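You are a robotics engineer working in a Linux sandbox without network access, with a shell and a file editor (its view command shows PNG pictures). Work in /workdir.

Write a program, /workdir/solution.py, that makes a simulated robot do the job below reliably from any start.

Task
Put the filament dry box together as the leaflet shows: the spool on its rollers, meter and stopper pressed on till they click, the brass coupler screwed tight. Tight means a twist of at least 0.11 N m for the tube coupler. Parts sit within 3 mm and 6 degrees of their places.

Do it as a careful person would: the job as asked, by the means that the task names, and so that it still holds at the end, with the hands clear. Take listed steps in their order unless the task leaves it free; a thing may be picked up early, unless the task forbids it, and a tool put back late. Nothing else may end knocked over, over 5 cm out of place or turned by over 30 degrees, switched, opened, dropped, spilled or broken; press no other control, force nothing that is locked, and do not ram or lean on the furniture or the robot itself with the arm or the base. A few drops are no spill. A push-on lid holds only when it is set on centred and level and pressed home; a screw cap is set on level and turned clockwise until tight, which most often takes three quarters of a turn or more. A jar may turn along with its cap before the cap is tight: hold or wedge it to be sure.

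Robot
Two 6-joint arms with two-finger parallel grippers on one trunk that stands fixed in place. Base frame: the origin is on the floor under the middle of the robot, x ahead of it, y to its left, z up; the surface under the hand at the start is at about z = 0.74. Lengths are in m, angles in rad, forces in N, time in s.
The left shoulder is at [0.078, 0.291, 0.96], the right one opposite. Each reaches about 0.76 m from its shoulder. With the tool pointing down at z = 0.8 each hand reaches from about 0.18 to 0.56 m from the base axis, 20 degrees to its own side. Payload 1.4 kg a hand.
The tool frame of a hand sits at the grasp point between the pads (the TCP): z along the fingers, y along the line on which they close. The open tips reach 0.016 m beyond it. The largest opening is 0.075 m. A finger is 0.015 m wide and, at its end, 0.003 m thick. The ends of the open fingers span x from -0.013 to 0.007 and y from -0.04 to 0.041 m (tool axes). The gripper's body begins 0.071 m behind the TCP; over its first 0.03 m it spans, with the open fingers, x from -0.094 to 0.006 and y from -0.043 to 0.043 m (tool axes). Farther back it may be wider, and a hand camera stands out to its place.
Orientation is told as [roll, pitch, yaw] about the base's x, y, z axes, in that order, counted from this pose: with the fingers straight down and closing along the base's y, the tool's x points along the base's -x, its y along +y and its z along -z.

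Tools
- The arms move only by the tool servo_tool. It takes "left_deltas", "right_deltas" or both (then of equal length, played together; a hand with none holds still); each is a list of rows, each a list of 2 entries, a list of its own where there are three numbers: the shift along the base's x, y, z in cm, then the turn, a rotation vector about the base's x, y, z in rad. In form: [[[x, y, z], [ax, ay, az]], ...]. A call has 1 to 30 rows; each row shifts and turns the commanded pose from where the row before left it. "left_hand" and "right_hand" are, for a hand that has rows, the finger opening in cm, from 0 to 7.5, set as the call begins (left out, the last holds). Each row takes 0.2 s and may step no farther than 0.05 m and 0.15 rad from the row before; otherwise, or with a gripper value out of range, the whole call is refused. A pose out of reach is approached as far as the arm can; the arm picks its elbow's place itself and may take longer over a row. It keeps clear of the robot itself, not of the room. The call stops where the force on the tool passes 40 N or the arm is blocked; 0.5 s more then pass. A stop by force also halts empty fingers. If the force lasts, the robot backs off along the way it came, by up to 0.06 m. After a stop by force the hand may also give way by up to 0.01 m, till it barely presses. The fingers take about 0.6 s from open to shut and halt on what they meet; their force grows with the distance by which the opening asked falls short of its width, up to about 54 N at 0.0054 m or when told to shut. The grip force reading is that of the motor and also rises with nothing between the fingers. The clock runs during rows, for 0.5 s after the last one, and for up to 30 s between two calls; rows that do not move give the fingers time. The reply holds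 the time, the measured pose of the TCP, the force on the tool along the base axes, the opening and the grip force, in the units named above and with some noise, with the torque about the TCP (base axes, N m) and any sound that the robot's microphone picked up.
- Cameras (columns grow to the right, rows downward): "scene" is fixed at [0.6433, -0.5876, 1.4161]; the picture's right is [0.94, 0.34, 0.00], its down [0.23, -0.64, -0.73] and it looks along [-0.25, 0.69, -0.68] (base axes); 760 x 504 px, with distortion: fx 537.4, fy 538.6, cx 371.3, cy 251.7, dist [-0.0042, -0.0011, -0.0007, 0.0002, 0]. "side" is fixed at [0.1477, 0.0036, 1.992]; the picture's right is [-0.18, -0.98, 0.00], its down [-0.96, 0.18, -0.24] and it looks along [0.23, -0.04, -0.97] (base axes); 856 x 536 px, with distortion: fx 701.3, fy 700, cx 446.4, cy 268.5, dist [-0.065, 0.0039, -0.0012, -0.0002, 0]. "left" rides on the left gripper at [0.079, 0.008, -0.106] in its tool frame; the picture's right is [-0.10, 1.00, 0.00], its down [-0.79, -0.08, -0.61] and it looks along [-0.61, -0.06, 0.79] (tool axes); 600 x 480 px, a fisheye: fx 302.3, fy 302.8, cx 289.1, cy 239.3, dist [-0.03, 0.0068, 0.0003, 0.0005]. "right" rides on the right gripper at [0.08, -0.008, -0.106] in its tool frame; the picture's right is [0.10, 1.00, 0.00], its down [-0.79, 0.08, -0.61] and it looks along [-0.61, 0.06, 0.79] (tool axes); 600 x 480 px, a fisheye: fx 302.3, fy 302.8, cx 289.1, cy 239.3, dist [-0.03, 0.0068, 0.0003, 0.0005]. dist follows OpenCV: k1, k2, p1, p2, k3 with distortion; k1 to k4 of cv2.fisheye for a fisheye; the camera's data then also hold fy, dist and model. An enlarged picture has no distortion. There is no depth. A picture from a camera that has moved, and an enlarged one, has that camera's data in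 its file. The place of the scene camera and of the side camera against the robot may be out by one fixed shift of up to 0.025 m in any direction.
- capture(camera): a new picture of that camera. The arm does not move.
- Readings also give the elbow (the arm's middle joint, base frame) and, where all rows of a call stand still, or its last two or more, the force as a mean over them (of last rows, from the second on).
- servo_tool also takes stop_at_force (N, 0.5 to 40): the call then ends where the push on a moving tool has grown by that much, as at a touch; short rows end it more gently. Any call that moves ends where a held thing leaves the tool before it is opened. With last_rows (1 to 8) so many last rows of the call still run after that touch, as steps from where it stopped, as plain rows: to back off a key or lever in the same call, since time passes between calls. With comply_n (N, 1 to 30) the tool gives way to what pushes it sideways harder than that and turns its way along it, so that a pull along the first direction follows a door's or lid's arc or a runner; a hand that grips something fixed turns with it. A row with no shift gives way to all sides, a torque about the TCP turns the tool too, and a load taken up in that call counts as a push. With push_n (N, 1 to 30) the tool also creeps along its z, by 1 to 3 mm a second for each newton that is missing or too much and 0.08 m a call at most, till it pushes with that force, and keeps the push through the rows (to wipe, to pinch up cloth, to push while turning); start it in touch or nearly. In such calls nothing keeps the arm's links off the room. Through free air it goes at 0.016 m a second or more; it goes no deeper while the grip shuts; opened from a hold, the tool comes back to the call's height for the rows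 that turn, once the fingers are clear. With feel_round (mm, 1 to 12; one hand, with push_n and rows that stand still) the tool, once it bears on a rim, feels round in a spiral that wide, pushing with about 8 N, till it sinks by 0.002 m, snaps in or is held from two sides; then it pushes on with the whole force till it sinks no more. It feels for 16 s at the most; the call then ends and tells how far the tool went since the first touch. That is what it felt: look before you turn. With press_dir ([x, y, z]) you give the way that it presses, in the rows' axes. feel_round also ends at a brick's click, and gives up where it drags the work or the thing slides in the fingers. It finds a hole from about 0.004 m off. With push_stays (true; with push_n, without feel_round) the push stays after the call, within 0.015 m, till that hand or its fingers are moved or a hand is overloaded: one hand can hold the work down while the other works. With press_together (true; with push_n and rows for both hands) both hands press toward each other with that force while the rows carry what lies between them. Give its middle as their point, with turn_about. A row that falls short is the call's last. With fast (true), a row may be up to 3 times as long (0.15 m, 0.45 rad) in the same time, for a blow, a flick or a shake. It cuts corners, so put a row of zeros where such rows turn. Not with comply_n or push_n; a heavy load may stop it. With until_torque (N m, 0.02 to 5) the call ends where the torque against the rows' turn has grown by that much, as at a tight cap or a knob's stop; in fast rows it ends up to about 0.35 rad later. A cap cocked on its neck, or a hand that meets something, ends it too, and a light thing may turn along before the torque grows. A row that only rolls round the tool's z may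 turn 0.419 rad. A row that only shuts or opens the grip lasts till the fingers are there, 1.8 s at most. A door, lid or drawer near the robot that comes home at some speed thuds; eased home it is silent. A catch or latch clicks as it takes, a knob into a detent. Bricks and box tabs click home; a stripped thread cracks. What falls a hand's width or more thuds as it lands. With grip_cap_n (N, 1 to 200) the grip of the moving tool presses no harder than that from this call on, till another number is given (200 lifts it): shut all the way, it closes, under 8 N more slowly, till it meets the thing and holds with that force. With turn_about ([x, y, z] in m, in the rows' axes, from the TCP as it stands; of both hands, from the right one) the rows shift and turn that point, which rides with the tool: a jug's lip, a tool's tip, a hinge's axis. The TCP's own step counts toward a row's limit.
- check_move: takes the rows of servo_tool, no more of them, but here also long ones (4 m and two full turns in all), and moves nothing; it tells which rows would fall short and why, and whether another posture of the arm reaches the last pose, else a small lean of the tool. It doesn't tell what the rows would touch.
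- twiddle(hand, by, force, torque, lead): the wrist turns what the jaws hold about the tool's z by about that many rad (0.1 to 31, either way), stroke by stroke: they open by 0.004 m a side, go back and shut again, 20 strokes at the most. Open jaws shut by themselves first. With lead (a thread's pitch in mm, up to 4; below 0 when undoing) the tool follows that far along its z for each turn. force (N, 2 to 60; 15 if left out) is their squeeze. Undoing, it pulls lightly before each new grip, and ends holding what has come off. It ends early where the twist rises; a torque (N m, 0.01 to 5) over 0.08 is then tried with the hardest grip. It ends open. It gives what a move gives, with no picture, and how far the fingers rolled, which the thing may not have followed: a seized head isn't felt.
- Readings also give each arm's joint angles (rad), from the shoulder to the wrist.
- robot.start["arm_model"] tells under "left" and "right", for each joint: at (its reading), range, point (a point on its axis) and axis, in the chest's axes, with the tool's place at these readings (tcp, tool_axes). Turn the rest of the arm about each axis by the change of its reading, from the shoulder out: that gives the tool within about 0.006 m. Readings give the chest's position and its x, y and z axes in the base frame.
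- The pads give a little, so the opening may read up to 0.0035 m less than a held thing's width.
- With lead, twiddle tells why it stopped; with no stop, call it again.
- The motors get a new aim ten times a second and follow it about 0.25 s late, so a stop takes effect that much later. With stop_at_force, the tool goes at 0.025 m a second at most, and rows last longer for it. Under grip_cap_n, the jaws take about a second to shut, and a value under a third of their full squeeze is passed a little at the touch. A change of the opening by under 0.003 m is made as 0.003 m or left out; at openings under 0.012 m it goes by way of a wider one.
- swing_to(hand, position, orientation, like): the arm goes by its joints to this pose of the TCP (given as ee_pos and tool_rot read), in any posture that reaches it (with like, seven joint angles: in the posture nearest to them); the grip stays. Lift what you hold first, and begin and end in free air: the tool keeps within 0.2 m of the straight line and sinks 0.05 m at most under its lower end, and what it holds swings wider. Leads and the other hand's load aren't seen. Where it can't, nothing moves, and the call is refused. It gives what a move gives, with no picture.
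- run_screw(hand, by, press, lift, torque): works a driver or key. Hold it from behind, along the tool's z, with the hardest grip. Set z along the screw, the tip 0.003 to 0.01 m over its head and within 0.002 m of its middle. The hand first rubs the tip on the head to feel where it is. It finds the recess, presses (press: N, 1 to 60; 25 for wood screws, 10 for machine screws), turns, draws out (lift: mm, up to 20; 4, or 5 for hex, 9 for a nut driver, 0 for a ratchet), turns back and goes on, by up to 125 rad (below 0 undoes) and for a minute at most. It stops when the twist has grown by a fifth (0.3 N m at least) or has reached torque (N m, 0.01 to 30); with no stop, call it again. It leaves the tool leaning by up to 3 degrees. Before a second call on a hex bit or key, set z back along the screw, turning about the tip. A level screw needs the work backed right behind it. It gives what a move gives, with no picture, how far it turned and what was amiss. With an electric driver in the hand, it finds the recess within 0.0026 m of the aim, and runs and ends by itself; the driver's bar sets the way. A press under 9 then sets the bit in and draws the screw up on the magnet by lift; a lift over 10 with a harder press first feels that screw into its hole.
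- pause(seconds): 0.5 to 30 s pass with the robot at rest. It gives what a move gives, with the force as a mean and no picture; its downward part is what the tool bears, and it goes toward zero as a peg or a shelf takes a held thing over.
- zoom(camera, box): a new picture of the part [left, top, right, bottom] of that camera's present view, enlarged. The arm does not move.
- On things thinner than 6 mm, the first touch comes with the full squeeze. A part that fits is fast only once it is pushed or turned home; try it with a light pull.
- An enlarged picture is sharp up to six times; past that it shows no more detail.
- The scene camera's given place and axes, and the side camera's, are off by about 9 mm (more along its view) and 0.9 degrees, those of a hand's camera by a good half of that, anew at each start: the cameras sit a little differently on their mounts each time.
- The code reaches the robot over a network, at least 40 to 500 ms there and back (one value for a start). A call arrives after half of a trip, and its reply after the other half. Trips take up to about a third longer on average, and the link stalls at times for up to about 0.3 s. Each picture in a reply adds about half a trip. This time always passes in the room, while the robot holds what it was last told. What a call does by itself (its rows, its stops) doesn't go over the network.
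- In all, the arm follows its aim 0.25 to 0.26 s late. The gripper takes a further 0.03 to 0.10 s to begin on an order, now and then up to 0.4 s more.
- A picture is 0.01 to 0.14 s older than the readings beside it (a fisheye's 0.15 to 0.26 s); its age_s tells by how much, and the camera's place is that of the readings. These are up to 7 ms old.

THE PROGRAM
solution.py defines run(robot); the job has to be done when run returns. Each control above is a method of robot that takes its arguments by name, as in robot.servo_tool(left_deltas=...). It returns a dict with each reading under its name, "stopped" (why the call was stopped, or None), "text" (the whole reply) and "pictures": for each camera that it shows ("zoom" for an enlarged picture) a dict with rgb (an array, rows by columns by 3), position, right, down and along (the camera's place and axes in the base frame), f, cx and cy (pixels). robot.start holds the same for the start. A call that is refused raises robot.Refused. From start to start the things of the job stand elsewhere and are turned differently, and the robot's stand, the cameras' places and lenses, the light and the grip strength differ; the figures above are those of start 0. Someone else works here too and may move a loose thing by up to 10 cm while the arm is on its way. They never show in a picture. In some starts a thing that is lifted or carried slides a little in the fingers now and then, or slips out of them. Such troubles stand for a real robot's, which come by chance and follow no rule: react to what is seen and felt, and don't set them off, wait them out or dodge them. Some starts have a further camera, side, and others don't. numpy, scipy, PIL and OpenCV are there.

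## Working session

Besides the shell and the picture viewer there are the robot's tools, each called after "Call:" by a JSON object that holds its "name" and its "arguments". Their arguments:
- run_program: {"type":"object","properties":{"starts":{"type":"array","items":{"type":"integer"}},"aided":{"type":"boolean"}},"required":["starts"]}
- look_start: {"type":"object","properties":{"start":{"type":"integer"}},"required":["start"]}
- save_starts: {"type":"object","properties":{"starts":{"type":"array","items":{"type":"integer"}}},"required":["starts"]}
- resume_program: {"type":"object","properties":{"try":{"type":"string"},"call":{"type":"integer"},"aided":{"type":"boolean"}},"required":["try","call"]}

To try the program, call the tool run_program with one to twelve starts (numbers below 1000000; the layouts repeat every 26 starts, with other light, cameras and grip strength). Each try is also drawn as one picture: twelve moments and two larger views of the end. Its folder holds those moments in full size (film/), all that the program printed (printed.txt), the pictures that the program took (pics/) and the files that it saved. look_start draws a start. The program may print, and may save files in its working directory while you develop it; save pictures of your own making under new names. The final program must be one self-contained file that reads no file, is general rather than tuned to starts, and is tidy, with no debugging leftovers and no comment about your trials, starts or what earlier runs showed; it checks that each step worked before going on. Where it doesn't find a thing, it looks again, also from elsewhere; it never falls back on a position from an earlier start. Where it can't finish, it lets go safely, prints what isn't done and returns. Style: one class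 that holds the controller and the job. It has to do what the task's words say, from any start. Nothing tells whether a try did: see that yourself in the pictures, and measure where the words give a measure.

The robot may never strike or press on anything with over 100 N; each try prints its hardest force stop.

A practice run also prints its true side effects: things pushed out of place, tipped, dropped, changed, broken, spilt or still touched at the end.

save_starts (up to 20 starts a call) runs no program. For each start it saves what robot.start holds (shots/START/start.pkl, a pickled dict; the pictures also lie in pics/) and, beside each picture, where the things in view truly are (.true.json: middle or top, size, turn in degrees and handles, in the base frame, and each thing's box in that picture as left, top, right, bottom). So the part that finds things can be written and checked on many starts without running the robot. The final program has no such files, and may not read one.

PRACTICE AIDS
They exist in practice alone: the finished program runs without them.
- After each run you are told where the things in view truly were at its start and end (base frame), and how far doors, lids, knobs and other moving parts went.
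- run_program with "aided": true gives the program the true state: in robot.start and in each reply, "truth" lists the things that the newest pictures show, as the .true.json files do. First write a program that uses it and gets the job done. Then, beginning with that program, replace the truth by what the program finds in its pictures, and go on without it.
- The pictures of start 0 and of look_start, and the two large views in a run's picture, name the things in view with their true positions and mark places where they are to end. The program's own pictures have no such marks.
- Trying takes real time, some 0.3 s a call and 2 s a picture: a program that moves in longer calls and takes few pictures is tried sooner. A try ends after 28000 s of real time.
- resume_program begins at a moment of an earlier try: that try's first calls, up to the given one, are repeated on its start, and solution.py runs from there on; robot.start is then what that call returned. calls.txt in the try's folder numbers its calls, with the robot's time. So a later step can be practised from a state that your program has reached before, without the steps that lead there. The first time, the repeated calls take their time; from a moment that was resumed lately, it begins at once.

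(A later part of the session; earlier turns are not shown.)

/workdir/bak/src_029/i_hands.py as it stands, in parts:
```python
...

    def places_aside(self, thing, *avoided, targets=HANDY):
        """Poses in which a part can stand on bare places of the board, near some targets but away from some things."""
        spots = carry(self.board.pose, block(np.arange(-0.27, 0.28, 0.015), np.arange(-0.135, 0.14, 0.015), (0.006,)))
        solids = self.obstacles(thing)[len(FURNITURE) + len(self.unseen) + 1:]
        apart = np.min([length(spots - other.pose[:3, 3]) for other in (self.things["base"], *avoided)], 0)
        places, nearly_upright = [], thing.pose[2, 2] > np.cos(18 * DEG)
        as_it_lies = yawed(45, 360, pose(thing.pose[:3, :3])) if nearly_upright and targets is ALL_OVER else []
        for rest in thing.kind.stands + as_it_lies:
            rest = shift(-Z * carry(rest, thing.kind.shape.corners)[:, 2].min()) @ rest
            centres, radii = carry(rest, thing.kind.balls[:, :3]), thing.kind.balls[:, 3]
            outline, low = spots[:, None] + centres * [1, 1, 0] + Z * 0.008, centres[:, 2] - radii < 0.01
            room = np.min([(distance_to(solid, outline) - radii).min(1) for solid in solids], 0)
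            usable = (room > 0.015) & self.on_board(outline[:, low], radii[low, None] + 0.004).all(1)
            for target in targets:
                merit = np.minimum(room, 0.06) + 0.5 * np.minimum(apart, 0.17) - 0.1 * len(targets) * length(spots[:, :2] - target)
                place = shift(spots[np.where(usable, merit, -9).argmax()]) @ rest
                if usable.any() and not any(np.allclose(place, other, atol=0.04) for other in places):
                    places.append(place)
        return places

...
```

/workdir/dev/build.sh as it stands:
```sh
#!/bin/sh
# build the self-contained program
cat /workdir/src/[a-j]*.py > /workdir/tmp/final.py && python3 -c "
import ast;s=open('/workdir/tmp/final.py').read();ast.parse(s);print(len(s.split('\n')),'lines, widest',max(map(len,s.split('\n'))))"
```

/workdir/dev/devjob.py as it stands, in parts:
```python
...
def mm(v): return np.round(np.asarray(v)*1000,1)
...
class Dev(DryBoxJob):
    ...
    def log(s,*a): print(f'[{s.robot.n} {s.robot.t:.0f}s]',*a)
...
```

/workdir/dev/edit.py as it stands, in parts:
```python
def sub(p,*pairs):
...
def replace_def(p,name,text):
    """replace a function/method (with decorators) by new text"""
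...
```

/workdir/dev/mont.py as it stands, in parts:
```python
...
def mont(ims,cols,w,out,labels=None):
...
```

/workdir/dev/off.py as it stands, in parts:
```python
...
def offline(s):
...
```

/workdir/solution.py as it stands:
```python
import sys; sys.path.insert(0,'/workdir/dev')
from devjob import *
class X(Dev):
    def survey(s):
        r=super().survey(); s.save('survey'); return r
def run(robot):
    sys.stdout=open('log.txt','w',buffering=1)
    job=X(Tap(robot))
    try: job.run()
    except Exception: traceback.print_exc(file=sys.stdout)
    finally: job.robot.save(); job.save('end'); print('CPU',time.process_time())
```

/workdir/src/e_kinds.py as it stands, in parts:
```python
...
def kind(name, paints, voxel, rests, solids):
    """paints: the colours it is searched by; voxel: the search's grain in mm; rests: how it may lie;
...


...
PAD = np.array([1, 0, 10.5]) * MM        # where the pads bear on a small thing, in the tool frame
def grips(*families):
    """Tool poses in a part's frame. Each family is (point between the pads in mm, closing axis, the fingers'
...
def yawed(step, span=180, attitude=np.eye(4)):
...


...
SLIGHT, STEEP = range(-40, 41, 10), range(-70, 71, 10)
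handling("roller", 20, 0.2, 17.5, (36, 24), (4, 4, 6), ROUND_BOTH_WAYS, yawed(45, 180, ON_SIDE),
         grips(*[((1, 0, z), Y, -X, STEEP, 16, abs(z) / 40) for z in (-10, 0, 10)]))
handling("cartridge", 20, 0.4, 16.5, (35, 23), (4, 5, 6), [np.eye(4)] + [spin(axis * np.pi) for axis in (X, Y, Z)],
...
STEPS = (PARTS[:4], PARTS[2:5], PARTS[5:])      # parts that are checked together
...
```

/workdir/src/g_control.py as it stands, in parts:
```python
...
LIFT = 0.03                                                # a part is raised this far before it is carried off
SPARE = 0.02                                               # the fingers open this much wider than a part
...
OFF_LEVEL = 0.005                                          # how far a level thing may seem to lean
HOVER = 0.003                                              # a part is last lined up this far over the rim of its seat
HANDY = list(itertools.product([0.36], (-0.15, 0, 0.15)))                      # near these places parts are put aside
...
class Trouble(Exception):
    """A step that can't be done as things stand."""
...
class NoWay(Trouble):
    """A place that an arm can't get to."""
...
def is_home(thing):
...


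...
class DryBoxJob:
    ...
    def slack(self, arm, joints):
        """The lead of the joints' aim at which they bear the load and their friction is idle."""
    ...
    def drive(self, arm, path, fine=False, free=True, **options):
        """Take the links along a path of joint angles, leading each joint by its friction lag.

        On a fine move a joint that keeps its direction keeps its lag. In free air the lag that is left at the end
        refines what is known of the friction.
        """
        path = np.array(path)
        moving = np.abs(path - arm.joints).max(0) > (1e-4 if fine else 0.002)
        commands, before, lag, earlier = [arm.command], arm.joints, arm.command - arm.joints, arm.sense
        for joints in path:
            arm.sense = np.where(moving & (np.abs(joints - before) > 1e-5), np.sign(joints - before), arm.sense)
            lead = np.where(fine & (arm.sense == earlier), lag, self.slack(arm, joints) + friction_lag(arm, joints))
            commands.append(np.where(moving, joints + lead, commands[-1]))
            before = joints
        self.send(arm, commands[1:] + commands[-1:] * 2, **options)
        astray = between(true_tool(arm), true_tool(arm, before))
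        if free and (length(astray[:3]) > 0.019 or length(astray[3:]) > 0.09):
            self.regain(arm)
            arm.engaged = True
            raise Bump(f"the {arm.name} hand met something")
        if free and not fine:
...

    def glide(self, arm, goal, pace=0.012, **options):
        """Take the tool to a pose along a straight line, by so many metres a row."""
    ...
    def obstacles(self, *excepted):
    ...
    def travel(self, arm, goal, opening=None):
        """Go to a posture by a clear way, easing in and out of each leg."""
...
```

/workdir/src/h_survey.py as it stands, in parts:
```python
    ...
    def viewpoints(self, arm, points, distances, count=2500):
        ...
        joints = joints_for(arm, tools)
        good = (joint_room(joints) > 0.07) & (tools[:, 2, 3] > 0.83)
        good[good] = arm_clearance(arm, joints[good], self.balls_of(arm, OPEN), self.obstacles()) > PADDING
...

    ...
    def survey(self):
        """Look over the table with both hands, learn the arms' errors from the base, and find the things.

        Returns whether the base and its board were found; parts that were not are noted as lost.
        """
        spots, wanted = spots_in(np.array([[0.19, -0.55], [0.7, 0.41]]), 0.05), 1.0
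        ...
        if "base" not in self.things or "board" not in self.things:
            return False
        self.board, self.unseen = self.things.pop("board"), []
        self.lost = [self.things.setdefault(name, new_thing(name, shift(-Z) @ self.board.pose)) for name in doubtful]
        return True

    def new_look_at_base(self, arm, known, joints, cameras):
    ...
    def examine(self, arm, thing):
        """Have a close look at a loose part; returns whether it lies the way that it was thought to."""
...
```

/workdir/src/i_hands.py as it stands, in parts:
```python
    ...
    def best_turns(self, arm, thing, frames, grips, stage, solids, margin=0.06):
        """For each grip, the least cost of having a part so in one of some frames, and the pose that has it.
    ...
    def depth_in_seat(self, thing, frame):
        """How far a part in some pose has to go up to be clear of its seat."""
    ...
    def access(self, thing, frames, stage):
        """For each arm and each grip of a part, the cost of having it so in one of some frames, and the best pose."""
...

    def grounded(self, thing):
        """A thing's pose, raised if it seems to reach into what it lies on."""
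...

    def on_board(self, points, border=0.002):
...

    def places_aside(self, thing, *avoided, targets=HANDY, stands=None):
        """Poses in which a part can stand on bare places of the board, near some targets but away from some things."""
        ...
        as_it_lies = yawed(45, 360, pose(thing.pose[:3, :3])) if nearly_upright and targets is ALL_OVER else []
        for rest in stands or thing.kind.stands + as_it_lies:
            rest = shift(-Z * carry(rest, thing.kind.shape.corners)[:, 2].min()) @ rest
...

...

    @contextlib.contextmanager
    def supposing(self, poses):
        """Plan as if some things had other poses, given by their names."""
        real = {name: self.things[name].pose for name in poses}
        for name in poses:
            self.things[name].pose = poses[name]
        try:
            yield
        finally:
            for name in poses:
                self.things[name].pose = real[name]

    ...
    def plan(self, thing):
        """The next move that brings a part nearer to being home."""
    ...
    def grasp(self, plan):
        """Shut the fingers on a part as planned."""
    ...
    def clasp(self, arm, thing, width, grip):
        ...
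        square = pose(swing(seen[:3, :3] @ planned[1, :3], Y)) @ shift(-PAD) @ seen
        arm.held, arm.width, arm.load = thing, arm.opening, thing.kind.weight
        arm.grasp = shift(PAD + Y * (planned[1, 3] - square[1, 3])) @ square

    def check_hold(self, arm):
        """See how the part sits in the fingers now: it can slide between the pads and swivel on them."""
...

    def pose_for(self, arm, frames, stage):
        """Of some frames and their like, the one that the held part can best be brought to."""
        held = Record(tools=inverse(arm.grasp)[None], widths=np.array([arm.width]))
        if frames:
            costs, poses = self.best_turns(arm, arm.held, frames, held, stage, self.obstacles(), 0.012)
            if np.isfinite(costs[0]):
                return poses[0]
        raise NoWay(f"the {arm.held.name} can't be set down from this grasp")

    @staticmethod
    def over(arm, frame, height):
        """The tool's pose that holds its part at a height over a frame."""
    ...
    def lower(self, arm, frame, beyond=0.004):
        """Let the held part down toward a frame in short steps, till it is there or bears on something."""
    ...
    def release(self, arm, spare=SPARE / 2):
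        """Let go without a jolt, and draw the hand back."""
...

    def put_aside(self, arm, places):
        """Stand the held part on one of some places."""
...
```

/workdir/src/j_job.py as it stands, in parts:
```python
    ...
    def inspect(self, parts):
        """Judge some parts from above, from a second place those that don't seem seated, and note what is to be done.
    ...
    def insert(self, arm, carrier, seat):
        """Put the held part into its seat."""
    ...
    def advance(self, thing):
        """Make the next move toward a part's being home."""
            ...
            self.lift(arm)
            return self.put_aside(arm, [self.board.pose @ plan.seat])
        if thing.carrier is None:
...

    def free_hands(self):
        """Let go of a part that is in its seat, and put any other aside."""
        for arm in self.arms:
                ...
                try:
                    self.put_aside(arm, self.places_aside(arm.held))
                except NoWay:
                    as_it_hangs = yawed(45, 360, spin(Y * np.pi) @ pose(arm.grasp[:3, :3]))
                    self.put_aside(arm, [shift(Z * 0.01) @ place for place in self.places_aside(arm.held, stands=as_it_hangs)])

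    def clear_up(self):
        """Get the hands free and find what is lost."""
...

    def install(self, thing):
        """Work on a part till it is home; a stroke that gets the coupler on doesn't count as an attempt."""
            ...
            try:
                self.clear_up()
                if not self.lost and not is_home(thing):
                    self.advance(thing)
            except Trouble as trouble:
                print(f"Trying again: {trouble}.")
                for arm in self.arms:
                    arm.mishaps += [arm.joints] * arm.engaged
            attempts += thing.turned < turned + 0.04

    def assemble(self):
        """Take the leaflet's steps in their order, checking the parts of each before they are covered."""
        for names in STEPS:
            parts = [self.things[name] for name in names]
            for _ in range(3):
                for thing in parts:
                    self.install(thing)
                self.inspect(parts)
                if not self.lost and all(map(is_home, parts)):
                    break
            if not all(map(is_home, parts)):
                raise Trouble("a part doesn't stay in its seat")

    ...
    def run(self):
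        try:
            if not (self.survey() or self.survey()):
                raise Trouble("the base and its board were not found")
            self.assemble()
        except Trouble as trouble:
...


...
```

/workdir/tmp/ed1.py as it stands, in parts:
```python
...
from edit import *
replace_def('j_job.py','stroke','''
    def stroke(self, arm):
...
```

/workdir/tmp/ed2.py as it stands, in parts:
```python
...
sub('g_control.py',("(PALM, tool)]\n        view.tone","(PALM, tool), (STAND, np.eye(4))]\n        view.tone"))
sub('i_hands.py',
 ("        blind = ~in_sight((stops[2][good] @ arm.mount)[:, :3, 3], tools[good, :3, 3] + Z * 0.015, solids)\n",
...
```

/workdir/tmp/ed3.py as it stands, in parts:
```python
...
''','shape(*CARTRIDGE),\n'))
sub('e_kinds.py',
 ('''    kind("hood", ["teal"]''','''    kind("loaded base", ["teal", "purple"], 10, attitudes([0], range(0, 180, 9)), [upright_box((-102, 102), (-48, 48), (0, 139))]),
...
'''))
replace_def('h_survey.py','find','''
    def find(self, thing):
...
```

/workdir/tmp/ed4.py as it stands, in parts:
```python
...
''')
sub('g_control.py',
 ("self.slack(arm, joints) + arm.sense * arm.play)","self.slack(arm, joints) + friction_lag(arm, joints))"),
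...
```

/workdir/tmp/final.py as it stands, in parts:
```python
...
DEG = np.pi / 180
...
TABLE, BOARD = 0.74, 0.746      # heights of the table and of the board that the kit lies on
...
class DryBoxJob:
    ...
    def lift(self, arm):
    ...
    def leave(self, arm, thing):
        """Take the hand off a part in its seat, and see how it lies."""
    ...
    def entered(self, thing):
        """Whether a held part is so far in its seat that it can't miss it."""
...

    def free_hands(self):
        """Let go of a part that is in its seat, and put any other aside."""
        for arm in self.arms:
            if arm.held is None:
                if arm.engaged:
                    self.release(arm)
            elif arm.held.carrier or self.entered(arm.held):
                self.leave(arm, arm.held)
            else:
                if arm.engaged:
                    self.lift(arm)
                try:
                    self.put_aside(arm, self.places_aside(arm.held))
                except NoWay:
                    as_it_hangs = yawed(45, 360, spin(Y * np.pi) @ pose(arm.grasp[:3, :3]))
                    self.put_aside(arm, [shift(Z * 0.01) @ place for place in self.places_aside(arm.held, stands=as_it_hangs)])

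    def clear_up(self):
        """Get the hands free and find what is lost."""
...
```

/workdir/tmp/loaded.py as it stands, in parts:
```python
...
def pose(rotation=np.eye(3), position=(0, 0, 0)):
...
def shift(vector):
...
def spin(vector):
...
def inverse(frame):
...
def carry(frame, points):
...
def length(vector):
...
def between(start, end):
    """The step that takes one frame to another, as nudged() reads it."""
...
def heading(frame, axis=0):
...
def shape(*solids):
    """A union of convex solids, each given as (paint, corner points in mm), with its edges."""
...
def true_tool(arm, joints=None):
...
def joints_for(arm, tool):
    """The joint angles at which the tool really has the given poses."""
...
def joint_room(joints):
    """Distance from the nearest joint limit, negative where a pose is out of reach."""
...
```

```bash
cd /workdir && cat > dev/lg.sh <<'E'
#!/bin/bash
# part of a log: dev/lg.sh 032 29 first last [width]
awk -v a=$3 -v b=$4 '{ if (match($0,/^\[[0-9]+ /)) n=substr($0,2,RLENGTH-2)+0; if (n>=a && n<=b) print }' runs/$1_start$2/log.txt | cut -c1-${5:-170} | head -${N:-70}
E
chmod +x dev/lg.sh; cat dev/edit.py; sed -n 80,140p dev/devjob.py; sed -n 140,218p src/d_arms.py; grep -n "ROLLER\|roller" src/c_models.py
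```

```text
def sub(p,*pairs):
    p='/workdir/src/'+p if '/' not in p else p
    s=open(p).read()
    for a,b in pairs:
        assert s.count(a)==1,(p,a,s.count(a)); s=s.replace(a,b)
    open(p,'w').write(s)
def replace_def(p,name,text):
    """replace a function/method (with decorators) by new text"""
    import re
    p='/workdir/src/'+p if '/' not in p else p
    L=open(p).read().split('\n'); i=[k for k,l in enumerate(L) if re.match(r'\s*def '+name+r'\(',l)]; assert len(i)==1,(name,i); i=i[0]
    ind=len(L[i])-len(L[i].lstrip()); j=i+1
    while j<len(L) and (not L[j].strip() or len(L[j])-len(L[j].lstrip())>ind): j+=1
    while not L[j-1].strip(): j-=1
    while L[i-1].strip().startswith('@'): i-=1
    new=text.strip('\n').split('\n') if text.strip() else []
    if not new and i>0 and not L[i-1].strip(): i-=1
    open(p,'w').write('\n'.join(L[:i]+new+L[j:]))
        T=s.robot.truth; return [(T[n][0]['yaw'],T[n][0]['centre'][2]) for n in('coupler','hood') if n in T]
    def install(s,thing):
        if is_home(thing) and not s.lost: return
        super().install(thing); s.log('PLACED',thing.name,s.truth_rel(thing.kind.name))
    def settle(s,arm,goal,point=PAD,*a,**k):
        n=s.robot.n; fl=k.get('fall',a[2] if len(a)>2 else Z)
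        def e():
            d=carry(goal,point)-carry(true_tool(arm),point); d[:2]-=fl[:2]/fl[2]*d[2]; return mm(np.r_[d,between(true_tool(arm),goal)[3:]])
        e0=e()
        r=super().settle(arm,goal,point,*a,**k); s.log('  settle',e0[:3],'->',e(),s.robot.n-n,'steps'); return r
    def find(s,thing):
        s.log('FIND',thing.name,mm(thing.pose[:3,3])); super().find(thing); s.log('  found',mm(centre_of(thing)),'z-axis',thing.pose[:3,2].round(2).tolist(),[(t['centre'],t['tilt']) for t in s.robot.truth.get(thing.kind.name,[])])
    def grasp(s,plan):
        thing=plan.thing; t=thing.pose@plan.grip; s.log('TAKE',thing.name,plan.arm.name,f'cost {plan.cost:.2f} width {plan.width*1000:.0f} tilt {np.arccos(-t[2,2])/DEG:.0f} to {plan.carrier.name}'); super().grasp(plan)
    def lower(s,arm,frame,*a):
        n=s.robot.n; super().lower(arm,frame,*a); s.log('  lower: off',s.off(arm,frame),'F',arm.force,s.robot.n-n,'steps')
    def read(s,reply):
        super().read(reply); s.watch()
        t=reply.get('text','')
        if reply.get('stopped') or 'heard' in t or 'out of reach' in t: s.log('  !!',[l.replace('; the commanded pose is now the measured one','.') for l in t.split('\n') if not l.startswith(('left_','right_','chest','t:','left joints','right joints'))])
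    def watch(s):
        old=getattr(s,'_seen',None) or {}; s._seen={k:[np.array(t['centre']) for t in v] for k,v in s.robot.truth.items()}
        busy=[a.held.kind.name for a in s.arms if a.held is not None]; last=getattr(s,'_busy',{}); last.update({b:s.robot.n for b in busy}); s._busy=last
        for k,v in s._seen.items():
            if k in s.things and s.things[k].carrier is not None and k!='hood' or k+' 1' in s.things and s.things[k+' 2'].carrier is not None: continue
            for p in v:
                if k in old and len(old[k])==len(v) and s.robot.n-last.get(k,-9)>1 and min(length(p-o) for o in old[k])>0.006: s.log('  MOVED',k,'to',mm(p),'from',[mm(o).tolist() for o in old[k]])
    def truth_rel(s,name):
        T=s.robot.truth; b=T['base'][0]; B=standing(np.array(b['centre'])-[0,0,.0145],b['yaw']*DEG)
        return [(mm(carry(inverse(B),t['centre'])).tolist(),t['yaw']-b['yaw'],t['tilt']) for t in T.get(name,[])]
def start(robot,state=None):
    sys.stdout=open('log.txt','w',buffering=1)
    tap=Tap(robot); return Dev.resume(tap,state) if state else Dev(tap)
    return box(shift(limits.mean(1)), np.diff(limits)[:, 0] / 2)


def upright_drum(radius, z, centre=(0, 0)):
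    return drum(shift(np.array([*centre, np.mean(z)]) * MM), radius * MM, (z[1] - z[0]) / 2 * MM)


# The robot's stand, its mast, and the feet of the arms with their plates.
BODY = [upright_box((-100, 160), (-420, 420), (790, 855)), upright_drum(45, (850, 1600), (-30, 0)),
        *[upright_drum(65, (850, 1050), (60, y)) for y in (-300, 300)],
        *[upright_box((-100, 80), (y - 105, y + 105), (850, 878)) for y in (-300, 300)]]


def placed(solids, frame):
    return [Record(frame=frame @ solid.frame, half=solid.half, round=solid.round) for solid in solids]


def distance_to(solid, points):
    """Signed distance from points to a box or drum."""
    local = carry(inverse(solid.frame), points)
    if solid.round:
        beyond = np.stack([length(local[..., :2]), np.abs(local[..., 2])], -1) - solid.half[1:]
    else:
        beyond = np.abs(local) - solid.half
    return length(np.maximum(beyond, 0)) + np.minimum(beyond.max(-1), 0)


def clearance(balls, radii, solids):
    """For each set of balls (sets, balls, 3), the least gap to the solids."""
    gaps = np.full(balls.shape[:2], FAR)
    x, y, z = (np.ascontiguousarray(balls[..., k]) for k in range(3))
    for solid in solids:
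        centre, extent = solid.frame[:3, 3], np.abs(solid.frame[:3, :3]) @ solid.half + FAR
        near = np.nonzero((np.abs(z - centre[2]) < extent[2] + radii) & (np.abs(x - centre[0]) < extent[0] + radii)
                          & (np.abs(y - centre[1]) < extent[1] + radii))
        gaps[near] = np.minimum(gaps[near], distance_to(solid, balls[near]) - radii[near[1]])
    return gaps.min(1)


def in_sight(eyes, points, solids):
    """Whether the lines from eyes to points pass the solids' bounding boxes."""
    free = np.ones(np.broadcast(eyes, points).shape[:-1], bool)
    for solid in solids:
        start, end = carry(inverse(solid.frame), eyes), carry(inverse(solid.frame), points)
        planes = np.array([(side * solid.half - start) / (end - start + 1e-9) for side in (-1, 1)])
        free &= np.maximum(planes.min(0).max(-1), 0) > np.minimum(planes.max(0).min(-1), 1)
    return free


def hand_balls(opening):
    """Balls (x, y, z, radius) in the tool frame that fill the hand; the farther from the tips, the more padded."""
    balls = [(90, 0, -132, 30)] + [(x, 0, -122, 14) for x in (0, 20, 40, 60)] + [(-44, 0, z, 38) for z in (-105, -135, -165)]
    balls += [(x, y, -76, 18) for x in (-84, -57, -31, -4) for y in (-40, -13, 13, 40)]
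    for z, back, thickness, count in ((14.5, -5.5, 3, 3), (9, -10, 4, 4), (2, -17, 5, 4), (-6, -24, 7, 4), (-16, -34, 10, 4),
                                      (-28, -53, 15, 4), (-40, -78, 21, 5), (-55, -97, 29, 5)):
        radius = thickness / 2
        balls += [(x, side * (opening / 2 / MM + radius), z, radius + max(0, -z) / 20)
                  for x in np.linspace(back + radius, 6.5 - radius, count) for side in (-1, 1)]
    return np.array(balls) * MM


def arm_clearance(arm, joints, balls, solids):
    """Least gap between the solids and an arm whose tool carries the given balls, for a stack of joint angles.

    The robot keeps clear of its own body by its readings, so that has to be allowed for as well.
    """
    def gaps(errors, solids):
        frames = true_frames(arm, joints, errors)
        centres = np.concatenate([carry_each(frames[-1], balls[:, :3]), carry_each(frames[2], FOREARM_BALLS),
                                  carry_each(frames[3], WRIST_BALLS)], 1)
        return clearance(centres, np.r_[balls[:, 3], [0.05] * 5], solids)

    return np.minimum(gaps(arm.errors, solids), gaps(0 * arm.errors, BODY) - BODY_MARGIN)


def strides(start, end, size):
    """Evenly spaced joint angles from just after start to end, no joint moving by more than size at a time."""
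    count = max(1, int(np.ceil(np.abs(end - start).max() / size)))
    return start + (end - start) * (np.arange(1, count + 1) / count)[:, None]
59:    "roller": shape(("white", lathe([(8, -25), (8, 25)], sides=24)),
```

```bash
cd /workdir && sed -n 59,62p src/c_models.py && python3 - <<'E'
import sys; sys.path.insert(0,'dev')
from edit import *
sub('e_kinds.py',('''         grips(*[((1, 0, z), Y, -X, STEEP, 16, abs(z) / 40) for z in (-10, 0, 10)]))''',
'''         grips(*[((1, 0, z), Y, -X, STEEP, 16, abs(z) / 40) for z in (-10, 0, 10)],
               ((9.5, 0, 0), Z, -X, [0], 59.2, 3)))      # by its end faces, above the pins'''))
sub('g_control.py',
('''        astray = between(true_tool(arm), true_tool(arm, before))
        if free and (length(astray[:3]) > 0.019 or length(astray[3:]) > 0.09):
''','''        astray, strain = (length(between(true_tool(arm), true_tool(arm, aim)).reshape(2, 3)) / ASTRAY
                          for aim in (before, arm.command - self.slack(arm, before)))
        if free and astray.max() > 1 and strain.max() > 0.7:
'''),
('''HOVER = 0.003 ''','''ASTRAY = (0.019, 0.09)                                     # a hand that stays so far from its aim has met something
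ASKEW = 8 * DEG                                            # a part that is put aside this much off its stand rights itself
HOVER = 0.003 '''))
sub('h_survey.py',
('''(joint_room(joints) > 0.07) & (tools[:, 2, 3] > 0.83)''','''(joint_room(joints) > 0.07) & (joints[:, 2] > 0.85) & (tools[:, 2, 3] > 0.83)'''),
('''        Returns whether the base and its board were found; parts that were not are noted as lost.
''','''        Parts that are not found for sure are noted as lost.
'''),
('''            return False
        self.board, self.unseen''','''            raise Trouble("the base and its board were not found")
        self.board, self.unseen'''),
('''for name in doubtful]
        return True
''','''for name in doubtful]
'''))
replace_def('i_hands.py','grounded','''
    def grounded(self, thing, frame=None):
        """A thing's pose, or another one for it, raised if it would reach into what it lies on."""
        frame = thing.pose if frame is None else frame
        corners = carry(frame, thing.kind.shape.corners)
        return shift(Z * np.clip(np.max(np.where(self.on_board(corners), BOARD, TABLE) - corners[:, 2]), 0, 0.008)) @ frame
''')
replace_def('i_hands.py','pose_for','''
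    def pose_for(self, arm, frames, stage):
        """Of some frames and their like, the one that the held part can best be brought to; aside it may be askew."""
        for swivel in [0] * bool(frames) + [-ASKEW, ASKEW] * (bool(frames) and stage == "take"):
            tool = inverse(arm.grasp) @ shift(PAD) @ spin(Y * swivel) @ shift(-PAD)
            held = Record(tools=tool[None], widths=np.array([arm.width]))
            costs, poses = self.best_turns(arm, arm.held, frames, held, stage, self.obstacles(), 0.012)
            if np.isfinite(costs[0]):
                return self.grounded(arm.held, poses[0] @ tool @ arm.grasp)
        raise NoWay(f"the {arm.held.name} can't be set down from this grasp")
''')
replace_def('i_hands.py','put_aside','''
    def put_aside(self, arm, place):
        """Stand the held part on a place."""
        thing = arm.held
        self.travel(arm, joints_for(arm, self.over(arm, place, max(LIFT, self.depth_in_seat(thing, place)))))
        self.check_hold(arm)
        self.glide(arm, self.over(arm, place, 0.008), 0.006)
        self.lower(arm, place, 0.01)
        self.release(arm, SPARE)
        self.examine(arm, thing)
''')
sub('i_hands.py',('''        arm.held, arm.width, arm.load = thing, arm.opening, thing.kind.weight
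''','''        arm.held, arm.width, arm.load, arm.origin = thing, arm.opening, thing.kind.weight, true_tool(arm)
'''),
('*avoided, targets=HANDY, stands=None)','*avoided, targets=HANDY)'),('for rest in stands or thing.kind.stands + as_it_lies','for rest in thing.kind.stands + as_it_lies'))
sub('j_job.py',('''self.put_aside(arm, [self.board.pose @ plan.seat])''','''self.put_aside(arm, self.pose_for(arm, [self.board.pose @ plan.seat], "take"))'''),
('''        """Let go of a part that is in its seat, and put any other aside."""''','''        """Let go of a part that is in its seat; put any other aside, or else back where it was taken."""'''),
('''                try:
                    self.put_aside(arm, self.places_aside(arm.held))
                except NoWay:
                    as_it_hangs = yawed(45, 360, spin(Y * np.pi) @ pose(arm.grasp[:3, :3]))
                    self.put_aside(arm, [shift(Z * 0.01) @ place for place in self.places_aside(arm.held, stands=as_it_hangs)])
''','''                try:
                    self.put_aside(arm, self.pose_for(arm, self.places_aside(arm.held), "take"))
                except NoWay:
                    self.put_aside(arm, self.grounded(arm.held, arm.origin @ arm.grasp))
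'''),
('''    def install(self, thing):''','''    @contextlib.contextmanager
    def trying(self):
        """Go on after a trouble, and remember the postures in which the hands had it."""
        try:
            yield
        except Trouble as trouble:
            print(f"Trying again: {trouble}.")
            for arm in self.arms:
                arm.mishaps += [arm.joints] * arm.engaged

    def install(self, thing):'''),
('''            try:
                self.clear_up()
                if not self.lost and not is_home(thing):
                    self.advance(thing)
            except Trouble as trouble:
                print(f"Trying again: {trouble}.")
                for arm in self.arms:
                    arm.mishaps += [arm.joints] * arm.engaged
''','''            with self.trying():
                self.clear_up()
                if not self.lost and not is_home(thing):
                    self.advance(thing)
'''),
('''        """Take the leaflet's steps in their order, checking the parts of each before they are covered."""
        for names in STEPS:
            parts = [self.things[name] for name in names]
            for _ in range(3):
                for thing in parts:
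                    self.install(thing)
                self.inspect(parts)
                if not self.lost and all(map(is_home, parts)):
                    break
''','''        """Find the kit and take the leaflet's steps in their order, checking the parts of each before they are covered."""
        for _ in range(3):
            with self.trying():
                self.free_hands()
                self.survey()
                break
        else:
            raise Trouble("the kit was not found")
        for names in STEPS:
            parts = [self.things[name] for name in names]
            for _ in range(4):
                for thing in parts:
                    self.install(thing)
                with self.trying():
                    self.free_hands()
                    self.inspect(parts)
                    if not self.lost and all(map(is_home, parts)):
                        break
'''),
('''            if not (self.survey() or self.survey()):
                raise Trouble("the base and its board were not found")
''',''))
E
dev/build.sh; cat > tmp/t38.py <<'E'
import sys; sys.path.insert(0,'/workdir/dev')
from off import *
job=offline('/workdir/runs/032_start38/state_end.pkl'); th=job.things['roller 1']; job.lost=[]; job.unseen=[]
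print(mm(th.pose[:3,3]),th.pose[:3,2], mm(job.things['basket'].pose[:3,3]), heading(job.things['basket'].pose)/DEG)
a=job.access(th,[job.grounded(th)],'take'); print(a.costs[:,-1], np.isfinite(a.costs).sum())
p=job.plan(th); T=p.thing.pose@p.grip; print(p.thing.name,p.arm.name,p.cost,p.width,p.carrier.name,T[:3,2],mm(T[:3,3]))
E
python3 tmp/t38.py
```

```text
    "roller": shape(("white", lathe([(8, -25), (8, 25)], sides=24)),
                    *both_ends(("white", lathe([(8, 24), (10.5, 26.5), (10.5, 29.6)], sides=24)),
                               ("any", lathe([(2.3, 27), (2.3, 36.5)], sides=16)))),
    "spool": shape(*SPOOL),
2224 lines, widest 140
[ 417.9 -510.8  752.9] [ 1.   0.2 -0. ] [ 427.5 -646.5  740.3] -0.15367314894595063
[inf 2.1] 1
roller 1 right 6.008617813405431 0.0592 board [ 0.1 -0.6 -0.8] [ 416.6 -498.6  768.7]
```

```bash
cd /workdir && python3 - <<'E'
import sys; sys.path.insert(0,'dev')
from edit import *
replace_def('j_job.py','free_hands','''
    def free_hands(self):
        """Let go of a part that is in its seat; put any other aside, or else back where it was taken."""
        for arm in self.arms:
            thing = arm.held
            if thing is None:
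                if arm.engaged:
                    self.release(arm)
            elif thing.carrier or self.entered(thing):
                self.leave(arm, thing)
            else:
                if arm.engaged:
                    self.lift(arm)
                with contextlib.suppress(NoWay):
                    self.put_aside(arm, self.pose_for(arm, self.places_aside(thing), "take"))
                if arm.held is not None:
                    self.put_aside(arm, self.grounded(thing, arm.origin @ arm.grasp))
''')
E
dev/build.sh && cp tmp/final.py solution.py && cp -r src bak/src_033
```

```text
2225 lines, widest 140
```

Call:
{"name": "run_program", "arguments": {"starts": [68,38,29,48]}}

```text
start 68: the program ran to its end; ended at 1653 s after 772 calls; force stops 0; side effects: none; picture: runs/033_start68/film.png
truly, at the start (base frame, m): roller base middle [0.475, -0.106, 0.76], turned -89.0 degrees; spool roller middle [0.372, -0.274, 0.759], turned -89.0 degrees; desiccant cartridge middle [0.344, -0.153, 0.775], turned 2.0 degrees; spool roller middle [0.369, -0.411, 0.754], turned 160.0 degrees; desiccant cartridge middle [0.323, -0.009, 0.775], turned 170.0 degrees; sample spool middle [0.561, -0.437, 0.795], turned 13.0 degrees; clear hood middle [0.466, 0.099, 0.829], turned 1.0 degrees; humidity meter middle [0.57, -0.157, 0.754], turned 127.0 degrees; outlet stopper middle [0.606, -0.048, 0.748], turned 92.0 degrees; tube coupler middle [0.297, -0.126, 0.755], turned -143.0 degrees; dry box kit board middle [0.445, -0.106, 0.743], turned -89.0 degrees; roller rest middle [0.373, -0.303, 0.752], turned -89.0 degrees; spool cradle middle [0.529, -0.305, 0.753], turned -89.0 degrees; folded blue t-shirt middle [0.455, 0.345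, 0.771], turned -89.0 degrees; folded blue t-shirt middle [0.465, 0.35, 0.75], turned -91.0 degrees
truly, at the end (base frame, m): roller base middle [0.477, -0.106, 0.76], turned -90.0 degrees; spool roller middle [0.477, -0.07, 0.768], turned -90.0 degrees; desiccant cartridge middle [0.476, -0.028, 0.783], turned -90.0 degrees; spool roller middle [0.477, -0.143, 0.768], turned 90.0 degrees; desiccant cartridge middle [0.477, -0.184, 0.783], turned 90.0 degrees; sample spool middle [0.475, -0.106, 0.825], turned 90.0 degrees; clear hood middle [0.477, -0.107, 0.837], turned -90.0 degrees; humidity meter middle [0.478, -0.045, 0.905], turned -91.0 degrees; outlet stopper middle [0.455, -0.153, 0.905], turned 121.0 degrees; tube coupler middle [0.493, -0.183, 0.906], turned -154.0 degrees; roller rest middle [0.373, -0.304, 0.752], turned -89.0 degrees; blue t-shirt middle [0.488, -0.602, 0.776], its own corners (two of the hem, then the upper outer ends) [[0.464, -0.63, 0.745], [0.475, -0.571, 0.745], [0.459, -0.512, 0.745], [0.534, -0.648, 0.745]], the middle of its top edge [0.502, -0.576, 0.804], 19% lying open; shirt basket middle [0.48, -0.592, 0.77], turned -91.0 degrees; folded blue t-shirt middle [0.455, 0.345, 0.771], turned -89.0 degrees; folded blue t-shirt middle [0.465, 0.35, 0.75], turned -91.0 degrees; spool cradle middle [0.529, -0.305, 0.753], turned -89.0 degrees
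Trying again: the hood is not where it was.
The dry box is put together.

start 38: the program ran to its end; ended at 1247 s after 596 calls; force stops 0; side effects: none; picture: runs/033_start38/film.png
truly, at the start (base frame, m): roller base middle [0.384, -0.154, 0.76], turned -63.0 degrees; spool roller middle [0.33, -0.308, 0.759], turned -91.0 degrees; desiccant cartridge middle [0.55, -0.089, 0.775], turned 145.0 degrees; spool roller middle [0.385, -0.434, 0.753], turned -19.0 degrees; desiccant cartridge middle [0.27, -0.424, 0.775], turned -129.0 degrees; sample spool middle [0.486, -0.345, 0.809], turned -91.0 degrees; clear hood middle [0.438, 0.061, 0.829], turned -1.0 degrees; humidity meter middle [0.252, -0.218, 0.753], turned 82.0 degrees; outlet stopper middle [0.547, -0.201, 0.754], turned -154.0 degrees; tube coupler middle [0.295, -0.011, 0.755], turned 180.0 degrees; roller rest middle [0.33, -0.337, 0.752], turned -91.0 degrees; dry box kit board middle [0.409, -0.144, 0.743], turned -91.0 degrees; spool cradle middle [0.486, -0.345, 0.753], turned -91.0 degrees; folded blue t-shirt middle [0.405, 0.295, 0.771], turned -89.0 degrees; folded blue t-shirt middle [0.415, 0.3, 0.75], turned -91.0 degrees
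truly, at the end (base frame, m): roller base middle [0.384, -0.157, 0.76], turned -65.0 degrees; spool roller middle [0.368, -0.125, 0.768], turned -65.0 degrees; desiccant cartridge middle [0.351, -0.086, 0.783], turned 115.0 degrees; spool roller middle [0.4, -0.19, 0.768], turned 115.0 degrees; desiccant cartridge middle [0.417, -0.228, 0.783], turned -65.0 degrees; sample spool middle [0.385, -0.157, 0.825], turned 115.0 degrees; clear hood middle [0.384, -0.158, 0.837], turned -65.0 degrees; humidity meter middle [0.358, -0.101, 0.905], turned -68.0 degrees; outlet stopper middle [0.384, -0.209, 0.905], turned -2.0 degrees; tube coupler middle [0.431, -0.22, 0.906], turned 148.0 degrees; roller rest middle [0.329, -0.338, 0.752], turned -91.0 degrees; blue t-shirt middle [0.438, -0.649, 0.777], its own corners (two of the hem, then the upper outer ends) [[0.414, -0.678, 0.745], [0.425, -0.619, 0.745], [0.408, -0.56, 0.745], [0.484, -0.695, 0.745]], the middle of its top edge [0.452, -0.622, 0.804], 19% lying open; shirt basket middle [0.43, -0.64, 0.77], turned -90.0 degrees; folded blue t-shirt middle [0.405, 0.295, 0.771], turned -89.0 degrees; folded blue t-shirt middle [0.415, 0.3, 0.75], turned -91.0 degrees; spool cradle middle [0.485, -0.345, 0.753], turned -91.0 degrees
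The dry box is put together.

start 29: the program ran to its end; ended at 1820 s after 945 calls; force stops 0; side effects: none; picture: runs/033_start29/film.png
truly, at the start (base frame, m): roller base middle [0.506, 0.067, 0.76], turned 177.0 degrees; spool roller middle [0.375, -0.303, 0.753], turned -50.0 degrees; desiccant cartridge middle [0.431, -0.1, 0.775], turned 130.0 degrees; spool roller middle [0.352, -0.219, 0.758], turned 92.0 degrees; desiccant cartridge middle [0.363, 0.095, 0.775], turned -130.0 degrees; sample spool middle [0.441, -0.322, 0.791], turned 136.0 degrees; clear hood middle [0.474, 0.208, 0.829], turned -1.0 degrees; humidity meter middle [0.552, -0.052, 0.754], turned -154.0 degrees; outlet stopper middle [0.309, 0.048, 0.754], turned -5.0 degrees; tube coupler middle [0.397, 0.3, 0.752], turned 12.0 degrees; blue t-shirt middle [0.487, -0.501, 0.777], its own corners (two of the hem, then the upper outer ends) [[0.464, -0.53, 0.745], [0.474, -0.471, 0.745], [0.458, -0.412, 0.745], [0.534, -0.546, 0.745]], the middle of its top edge [0.501, -0.475, 0.804], 19% lying open; shirt basket middle [0.48, -0.492, 0.77], turned -90.0 degrees; folded blue t-shirt middle [0.455, 0.445, 0.771], turned -89.0 degrees; folded blue t-shirt middle [0.465, 0.45, 0.75], turned -91.0 degrees; roller rest middle [0.369, -0.191, 0.752], turned -91.0 degrees; dry box kit board middle [0.447, 0.003, 0.743], turned -91.0 degrees
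truly, at the end (base frame, m): roller base middle [0.508, 0.11, 0.76], turned -171.0 degrees; spool roller middle [0.543, 0.116, 0.768], turned -171.0 degrees; desiccant cartridge middle [0.431, 0.095, 0.789], turned -171.0 degrees; spool roller middle [0.472, 0.105, 0.768], turned -171.0 degrees; desiccant cartridge middle [0.585, 0.126, 0.787], turned -172.0 degrees; sample spool middle [0.503, -0.008, 0.768], turned 71.0 degrees; clear hood middle [0.595, 0.011, 0.852], turned 131.0 degrees; humidity meter middle [0.67, -0.019, 0.895], turned 131.0 degrees; outlet stopper middle [0.612, 0.074, 0.905], turned 154.0 degrees; tube coupler middle [0.572, 0.073, 0.933], turned 37.0 degrees; folded blue t-shirt middle [0.455, 0.445, 0.771], turned -89.0 degrees; folded blue t-shirt middle [0.465, 0.45, 0.75], turned -91.0 degrees; blue t-shirt middle [0.487, -0.502, 0.777], its own corners (two of the hem, then the upper outer ends) [[0.464, -0.531, 0.745], [0.474, -0.472, 0.745], [0.458, -0.412, 0.745], [0.534, -0.547, 0.745]], the middle of its top edge [0.501, -0.475, 0.804], 19% lying open; shirt basket middle [0.48, -0.493, 0.77], turned -90.0 degrees; roller rest middle [0.369, -0.191, 0.752], turned -91.0 degrees
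Trying again: the roller 2 is not where it was.
Trying again: the right arm doesn't reach there.
Trying again: the coupler is not where it was.
Trying again: the left arm was stopped (stopped in row 1 (left hand): the arm was blocked (hand on something outside); the commanded pose is now the measured one).
Trying again: the coupler is not where it was.
Trying again: the coupler can't be grasped as it seems to lie.
Trying again: the left hand met something.
Trying again: the coupler slipped out of the fingers.
Trying again: the right arm was stopped (stopped in row 3 (right hand): the arm was blocked; the commanded pose is now the measured one).
Trying again: the right hand met something.
Trying again: the right hand met something.
Trying again: the coupler slipped out of the fingers.
Giving up: the coupler could not be fitted.
Not done: coupler.

start 48: the program ran to its end; ended at 1105 s after 685 calls; force stops 0; side effects: none; picture: runs/033_start48/film.png
truly, at the start (base frame, m): roller base middle [0.454, -0.126, 0.76], turned -9.0 degrees; spool roller middle [0.293, -0.44, 0.753], turned 31.0 degrees; desiccant cartridge middle [0.493, -0.252, 0.775], turned 121.0 degrees; spool roller middle [0.427, -0.488, 0.75], turned 90.0 degrees; desiccant cartridge middle [0.248, -0.145, 0.775], turned -4.0 degrees; sample spool middle [0.463, -0.358, 0.809], turned -93.0 degrees; clear hood middle [0.442, 0.056, 0.829], turned 54.0 degrees; humidity meter middle [0.394, -0.293, 0.754], turned -98.0 degrees; outlet stopper middle [0.264, -0.271, 0.754], turned -121.0 degrees; tube coupler middle [0.306, 0.072, 0.755], turned 162.0 degrees; roller rest middle [0.307, -0.346, 0.752], turned -93.0 degrees; spool cradle middle [0.463, -0.358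, 0.753], turned -93.0 degrees; dry box kit board middle [0.393, -0.155, 0.743], turned -93.0 degrees; folded blue t-shirt middle [0.405, 0.295, 0.771], turned -89.0 degrees; folded blue t-shirt middle [0.415, 0.299, 0.75], turned -91.0 degrees; blue t-shirt middle [0.438, -0.649, 0.777], its own corners (two of the hem, then the upper outer ends) [[0.414, -0.678, 0.745], [0.425, -0.619, 0.745], [0.408, -0.56, 0.745], [0.484, -0.695, 0.745]], the middle of its top edge [0.452, -0.622, 0.804], 19% lying open
truly, at the end (base frame, m): roller base middle [0.46, -0.126, 0.76], turned -11.0 degrees; spool roller middle [0.495, -0.133, 0.768], turned 169.0 degrees; desiccant cartridge middle [0.536, -0.141, 0.783], turned 169.0 degrees; spool roller middle [0.424, -0.118, 0.768], turned 169.0 degrees; desiccant cartridge middle [0.384, -0.111, 0.783], turned -11.0 degrees; sample spool middle [0.46, -0.126, 0.825], turned -11.0 degrees; clear hood middle [0.46, -0.126, 0.837], turned -12.0 degrees; humidity meter middle [0.4, -0.113, 0.905], turned -12.0 degrees; outlet stopper middle [0.501, -0.157, 0.905], turned 100.0 degrees; tube coupler middle [0.538, -0.125, 0.906], turned 132.0 degrees; roller rest middle [0.308, -0.346, 0.752], turned -93.0 degrees; blue t-shirt middle [0.438, -0.649, 0.777], its own corners (two of the hem, then the upper outer ends) [[0.414, -0.678, 0.745], [0.425, -0.619, 0.745], [0.408, -0.56, 0.745], [0.484, -0.695, 0.745]], the middle of its top edge [0.452, -0.622, 0.804], 19% lying open; folded blue t-shirt middle [0.405, 0.295, 0.771], turned -89.0 degrees; shirt basket middle [0.43, -0.64, 0.77], turned -90.0 degrees; folded blue t-shirt middle [0.415, 0.299, 0.75], turned -91.0 degrees; spool cradle middle [0.464, -0.359, 0.753], turned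 -93.0 degrees
The dry box is put together.
```

View /workdir/runs/033_start29/film.png

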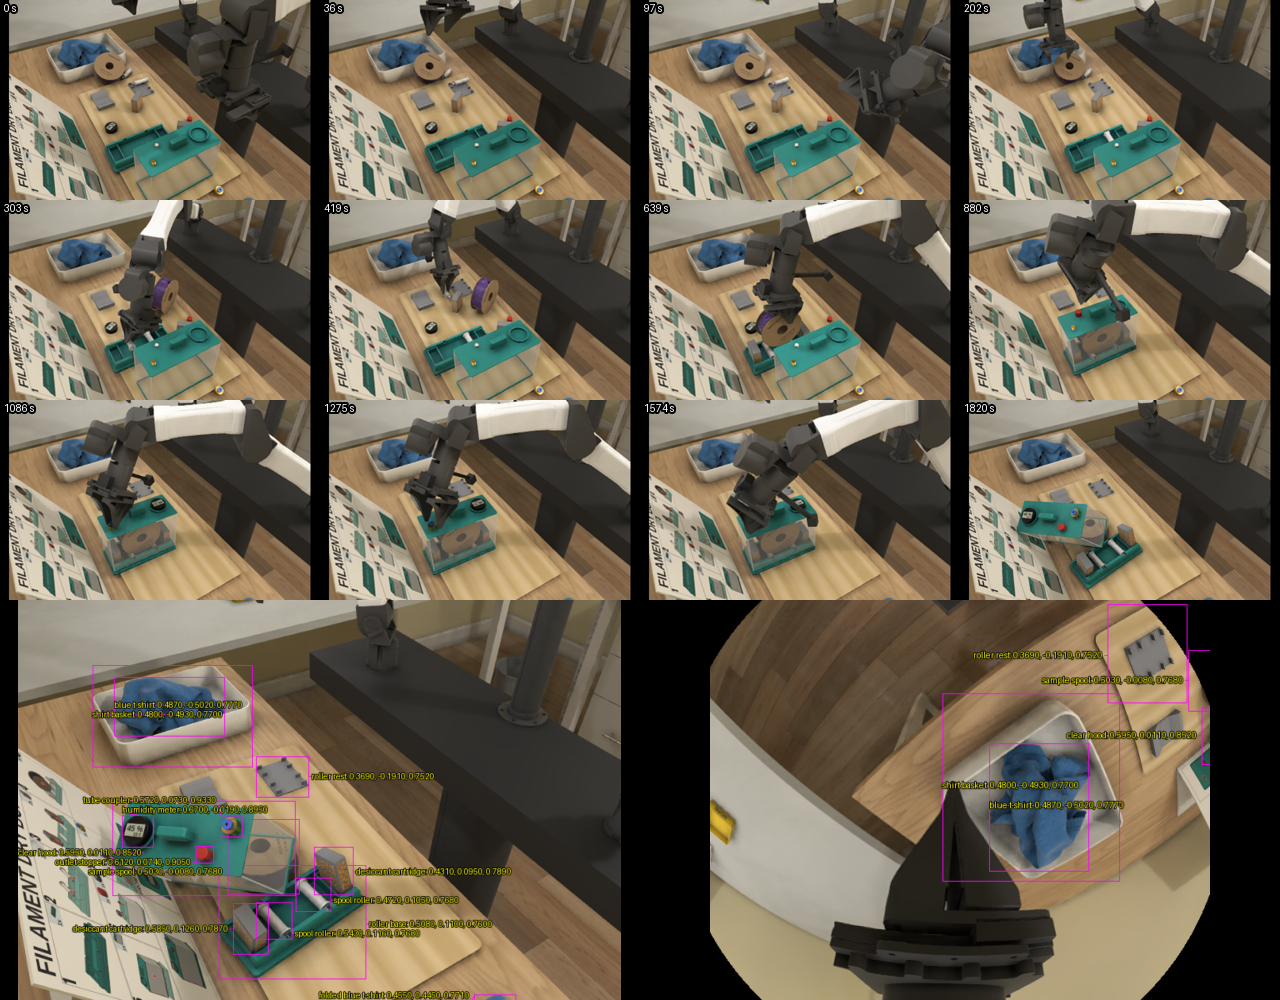

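```bash
cd /workdir; ls runs/033_start29 | head; grep -n "swing_to" runs/033_start29/calls.txt | cut -c1-100 | head -20; sed -n 640,646p runs/033_start29/calls.txt | cut -c1-300
```

```text
calls.txt
film
film.png
pics
printed.txt
solution.py
822:822 1493.6 s swing_to
857:857 1588.2 s swing_to
861:861 1596.0 s swing_to
864:864 1604.9 s swing_to
935:935 1798.3 s swing_to
937:937 1801.5 s swing_to
939:939 1805.2 s swing_to
943:943 1812.7 s swing_to
640 1134.9 s servo_tool
641 1136.2 s servo_tool
642 1137.5 s servo_tool
643 1138.8 s servo_tool
644 1140.9 s servo_tool
645 1143.0 s servo_tool
646 1145.1 s servo_tool
```

```bash
cd /workdir && awk '$1>=690 && $4!="servo_tool" {printf "%s:%s:%s ", $1,int($2),substr($4,1,3)}' runs/033_start29/calls.txt; echo; ls runs/033_start29/pics | grep png | tail -100 | paste -sd' ' | sed 's/.png//g'
```

```text
700:1258:zoo 702:1267:zoo 708:1275:zoo 725:1302:zoo 728:1312:zoo 730:1318:cap 733:1330:cap 735:1336:cap 737:1341:cap 739:1347:zoo 740:1348:zoo 742:1357:zoo 746:1362:zoo 767:1395:zoo 769:1400:zoo 770:1402:zoo 772:1411:zoo 778:1419:zoo 800:1454:zoo 802:1461:zoo 806:1467:zoo 822:1493:swi 827:1503:zoo 829:1509:cap 831:1515:cap 833:1520:cap 836:1533:cap 838:1543:cap 840:1549:cap 842:1554:cap 844:1560:cap 846:1569:zoo 849:1573:zoo 855:1583:zoo 857:1588:swi 859:1590:zoo 861:1596:swi 864:1604:swi 866:1610:cap 868:1613:cap 870:1617:cap 872:1621:cap 874:1628:cap 876:1632:cap 880:1647:cap 882:1649:cap 885:1667:cap 887:1672:cap 889:1676:cap 891:1682:cap 893:1689:cap 896:1702:cap 898:1706:cap 900:1711:cap 902:1716:cap 904:1721:cap 907:1747:zoo 910:1758:zoo 915:1764:zoo 922:1774:zoo 925:1786:zoo 926:1787:zoo 928:1789:zoo 929:1790:zoo 935:1798:swi 937:1801:swi 939:1805:swi 941:1807:zoo 943:1812:swi 
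585_zoom 587_zoom 588_zoom 591_zoom 592_zoom 596_zoom 597_zoom 601_zoom 603_zoom 613_zoom 616_zoom 619_zoom 623_zoom 627_zoom 628_zoom 630_zoom 631_zoom 636_zoom 637_zoom 641_zoom 642_zoom 647_zoom 649_zoom 653_zoom 676_zoom 678_zoom 684_zoom 704_zoom 706_zoom 707_zoom 712_zoom 713_zoom 717_left 719_left 721_left 724_left 726_zoom 727_zoom 729_zoom 733_zoom 752_zoom 754_zoom 761_zoom 778_zoom 781_zoom 783_left 786_left 788_left 790_left 793_zoom 794_zoom 796_zoom 800_zoom 821_zoom 823_zoom 824_zoom 826_zoom 833_zoom 855_zoom 857_zoom 861_zoom 883_zoom 885_left 887_left 889_left 892_left 894_left 896_left 898_left 900_left 902_zoom 906_zoom 912_zoom 916_zoom 923_right 925_right 927_right 929_right 931_right 933_right 937_left 939_left 943_right 945_right 947_right 949_right 951_right 954_left 956_left 958_left 960_left 962_left 965_zoom 969_zoom 974_zoom 981_zoom 984_zoom 985_zoom 987_zoom 988_zoom
```

```bash
cd /workdir && cat > dev/pm.py <<'E'
"""montage of a run's own pictures: pm.py folder first last [cols w] [zoom]"""
import sys,glob,os; sys.path.insert(0,'/workdir/dev')
from mont import mont
import cv2
a,b=map(int,sys.argv[2:4]); F=[f for f in sorted(glob.glob(sys.argv[1]+'/pics/*.png'),key=lambda f:int(os.path.basename(f).split('_')[0])) if a<=int(os.path.basename(f).split('_')[0])<=b and (len(sys.argv)<7 or sys.argv[6] in f)]
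mont([cv2.imread(f)[...,::-1] for f in F],int(sys.argv[4]),int(sys.argv[5]),'/workdir/tmp/m.png',[os.path.basename(f)[:-4] for f in F])
E
python3 dev/pm.py runs/033_start29 700 916 6 300 zoom
```

```text
(no output)
```

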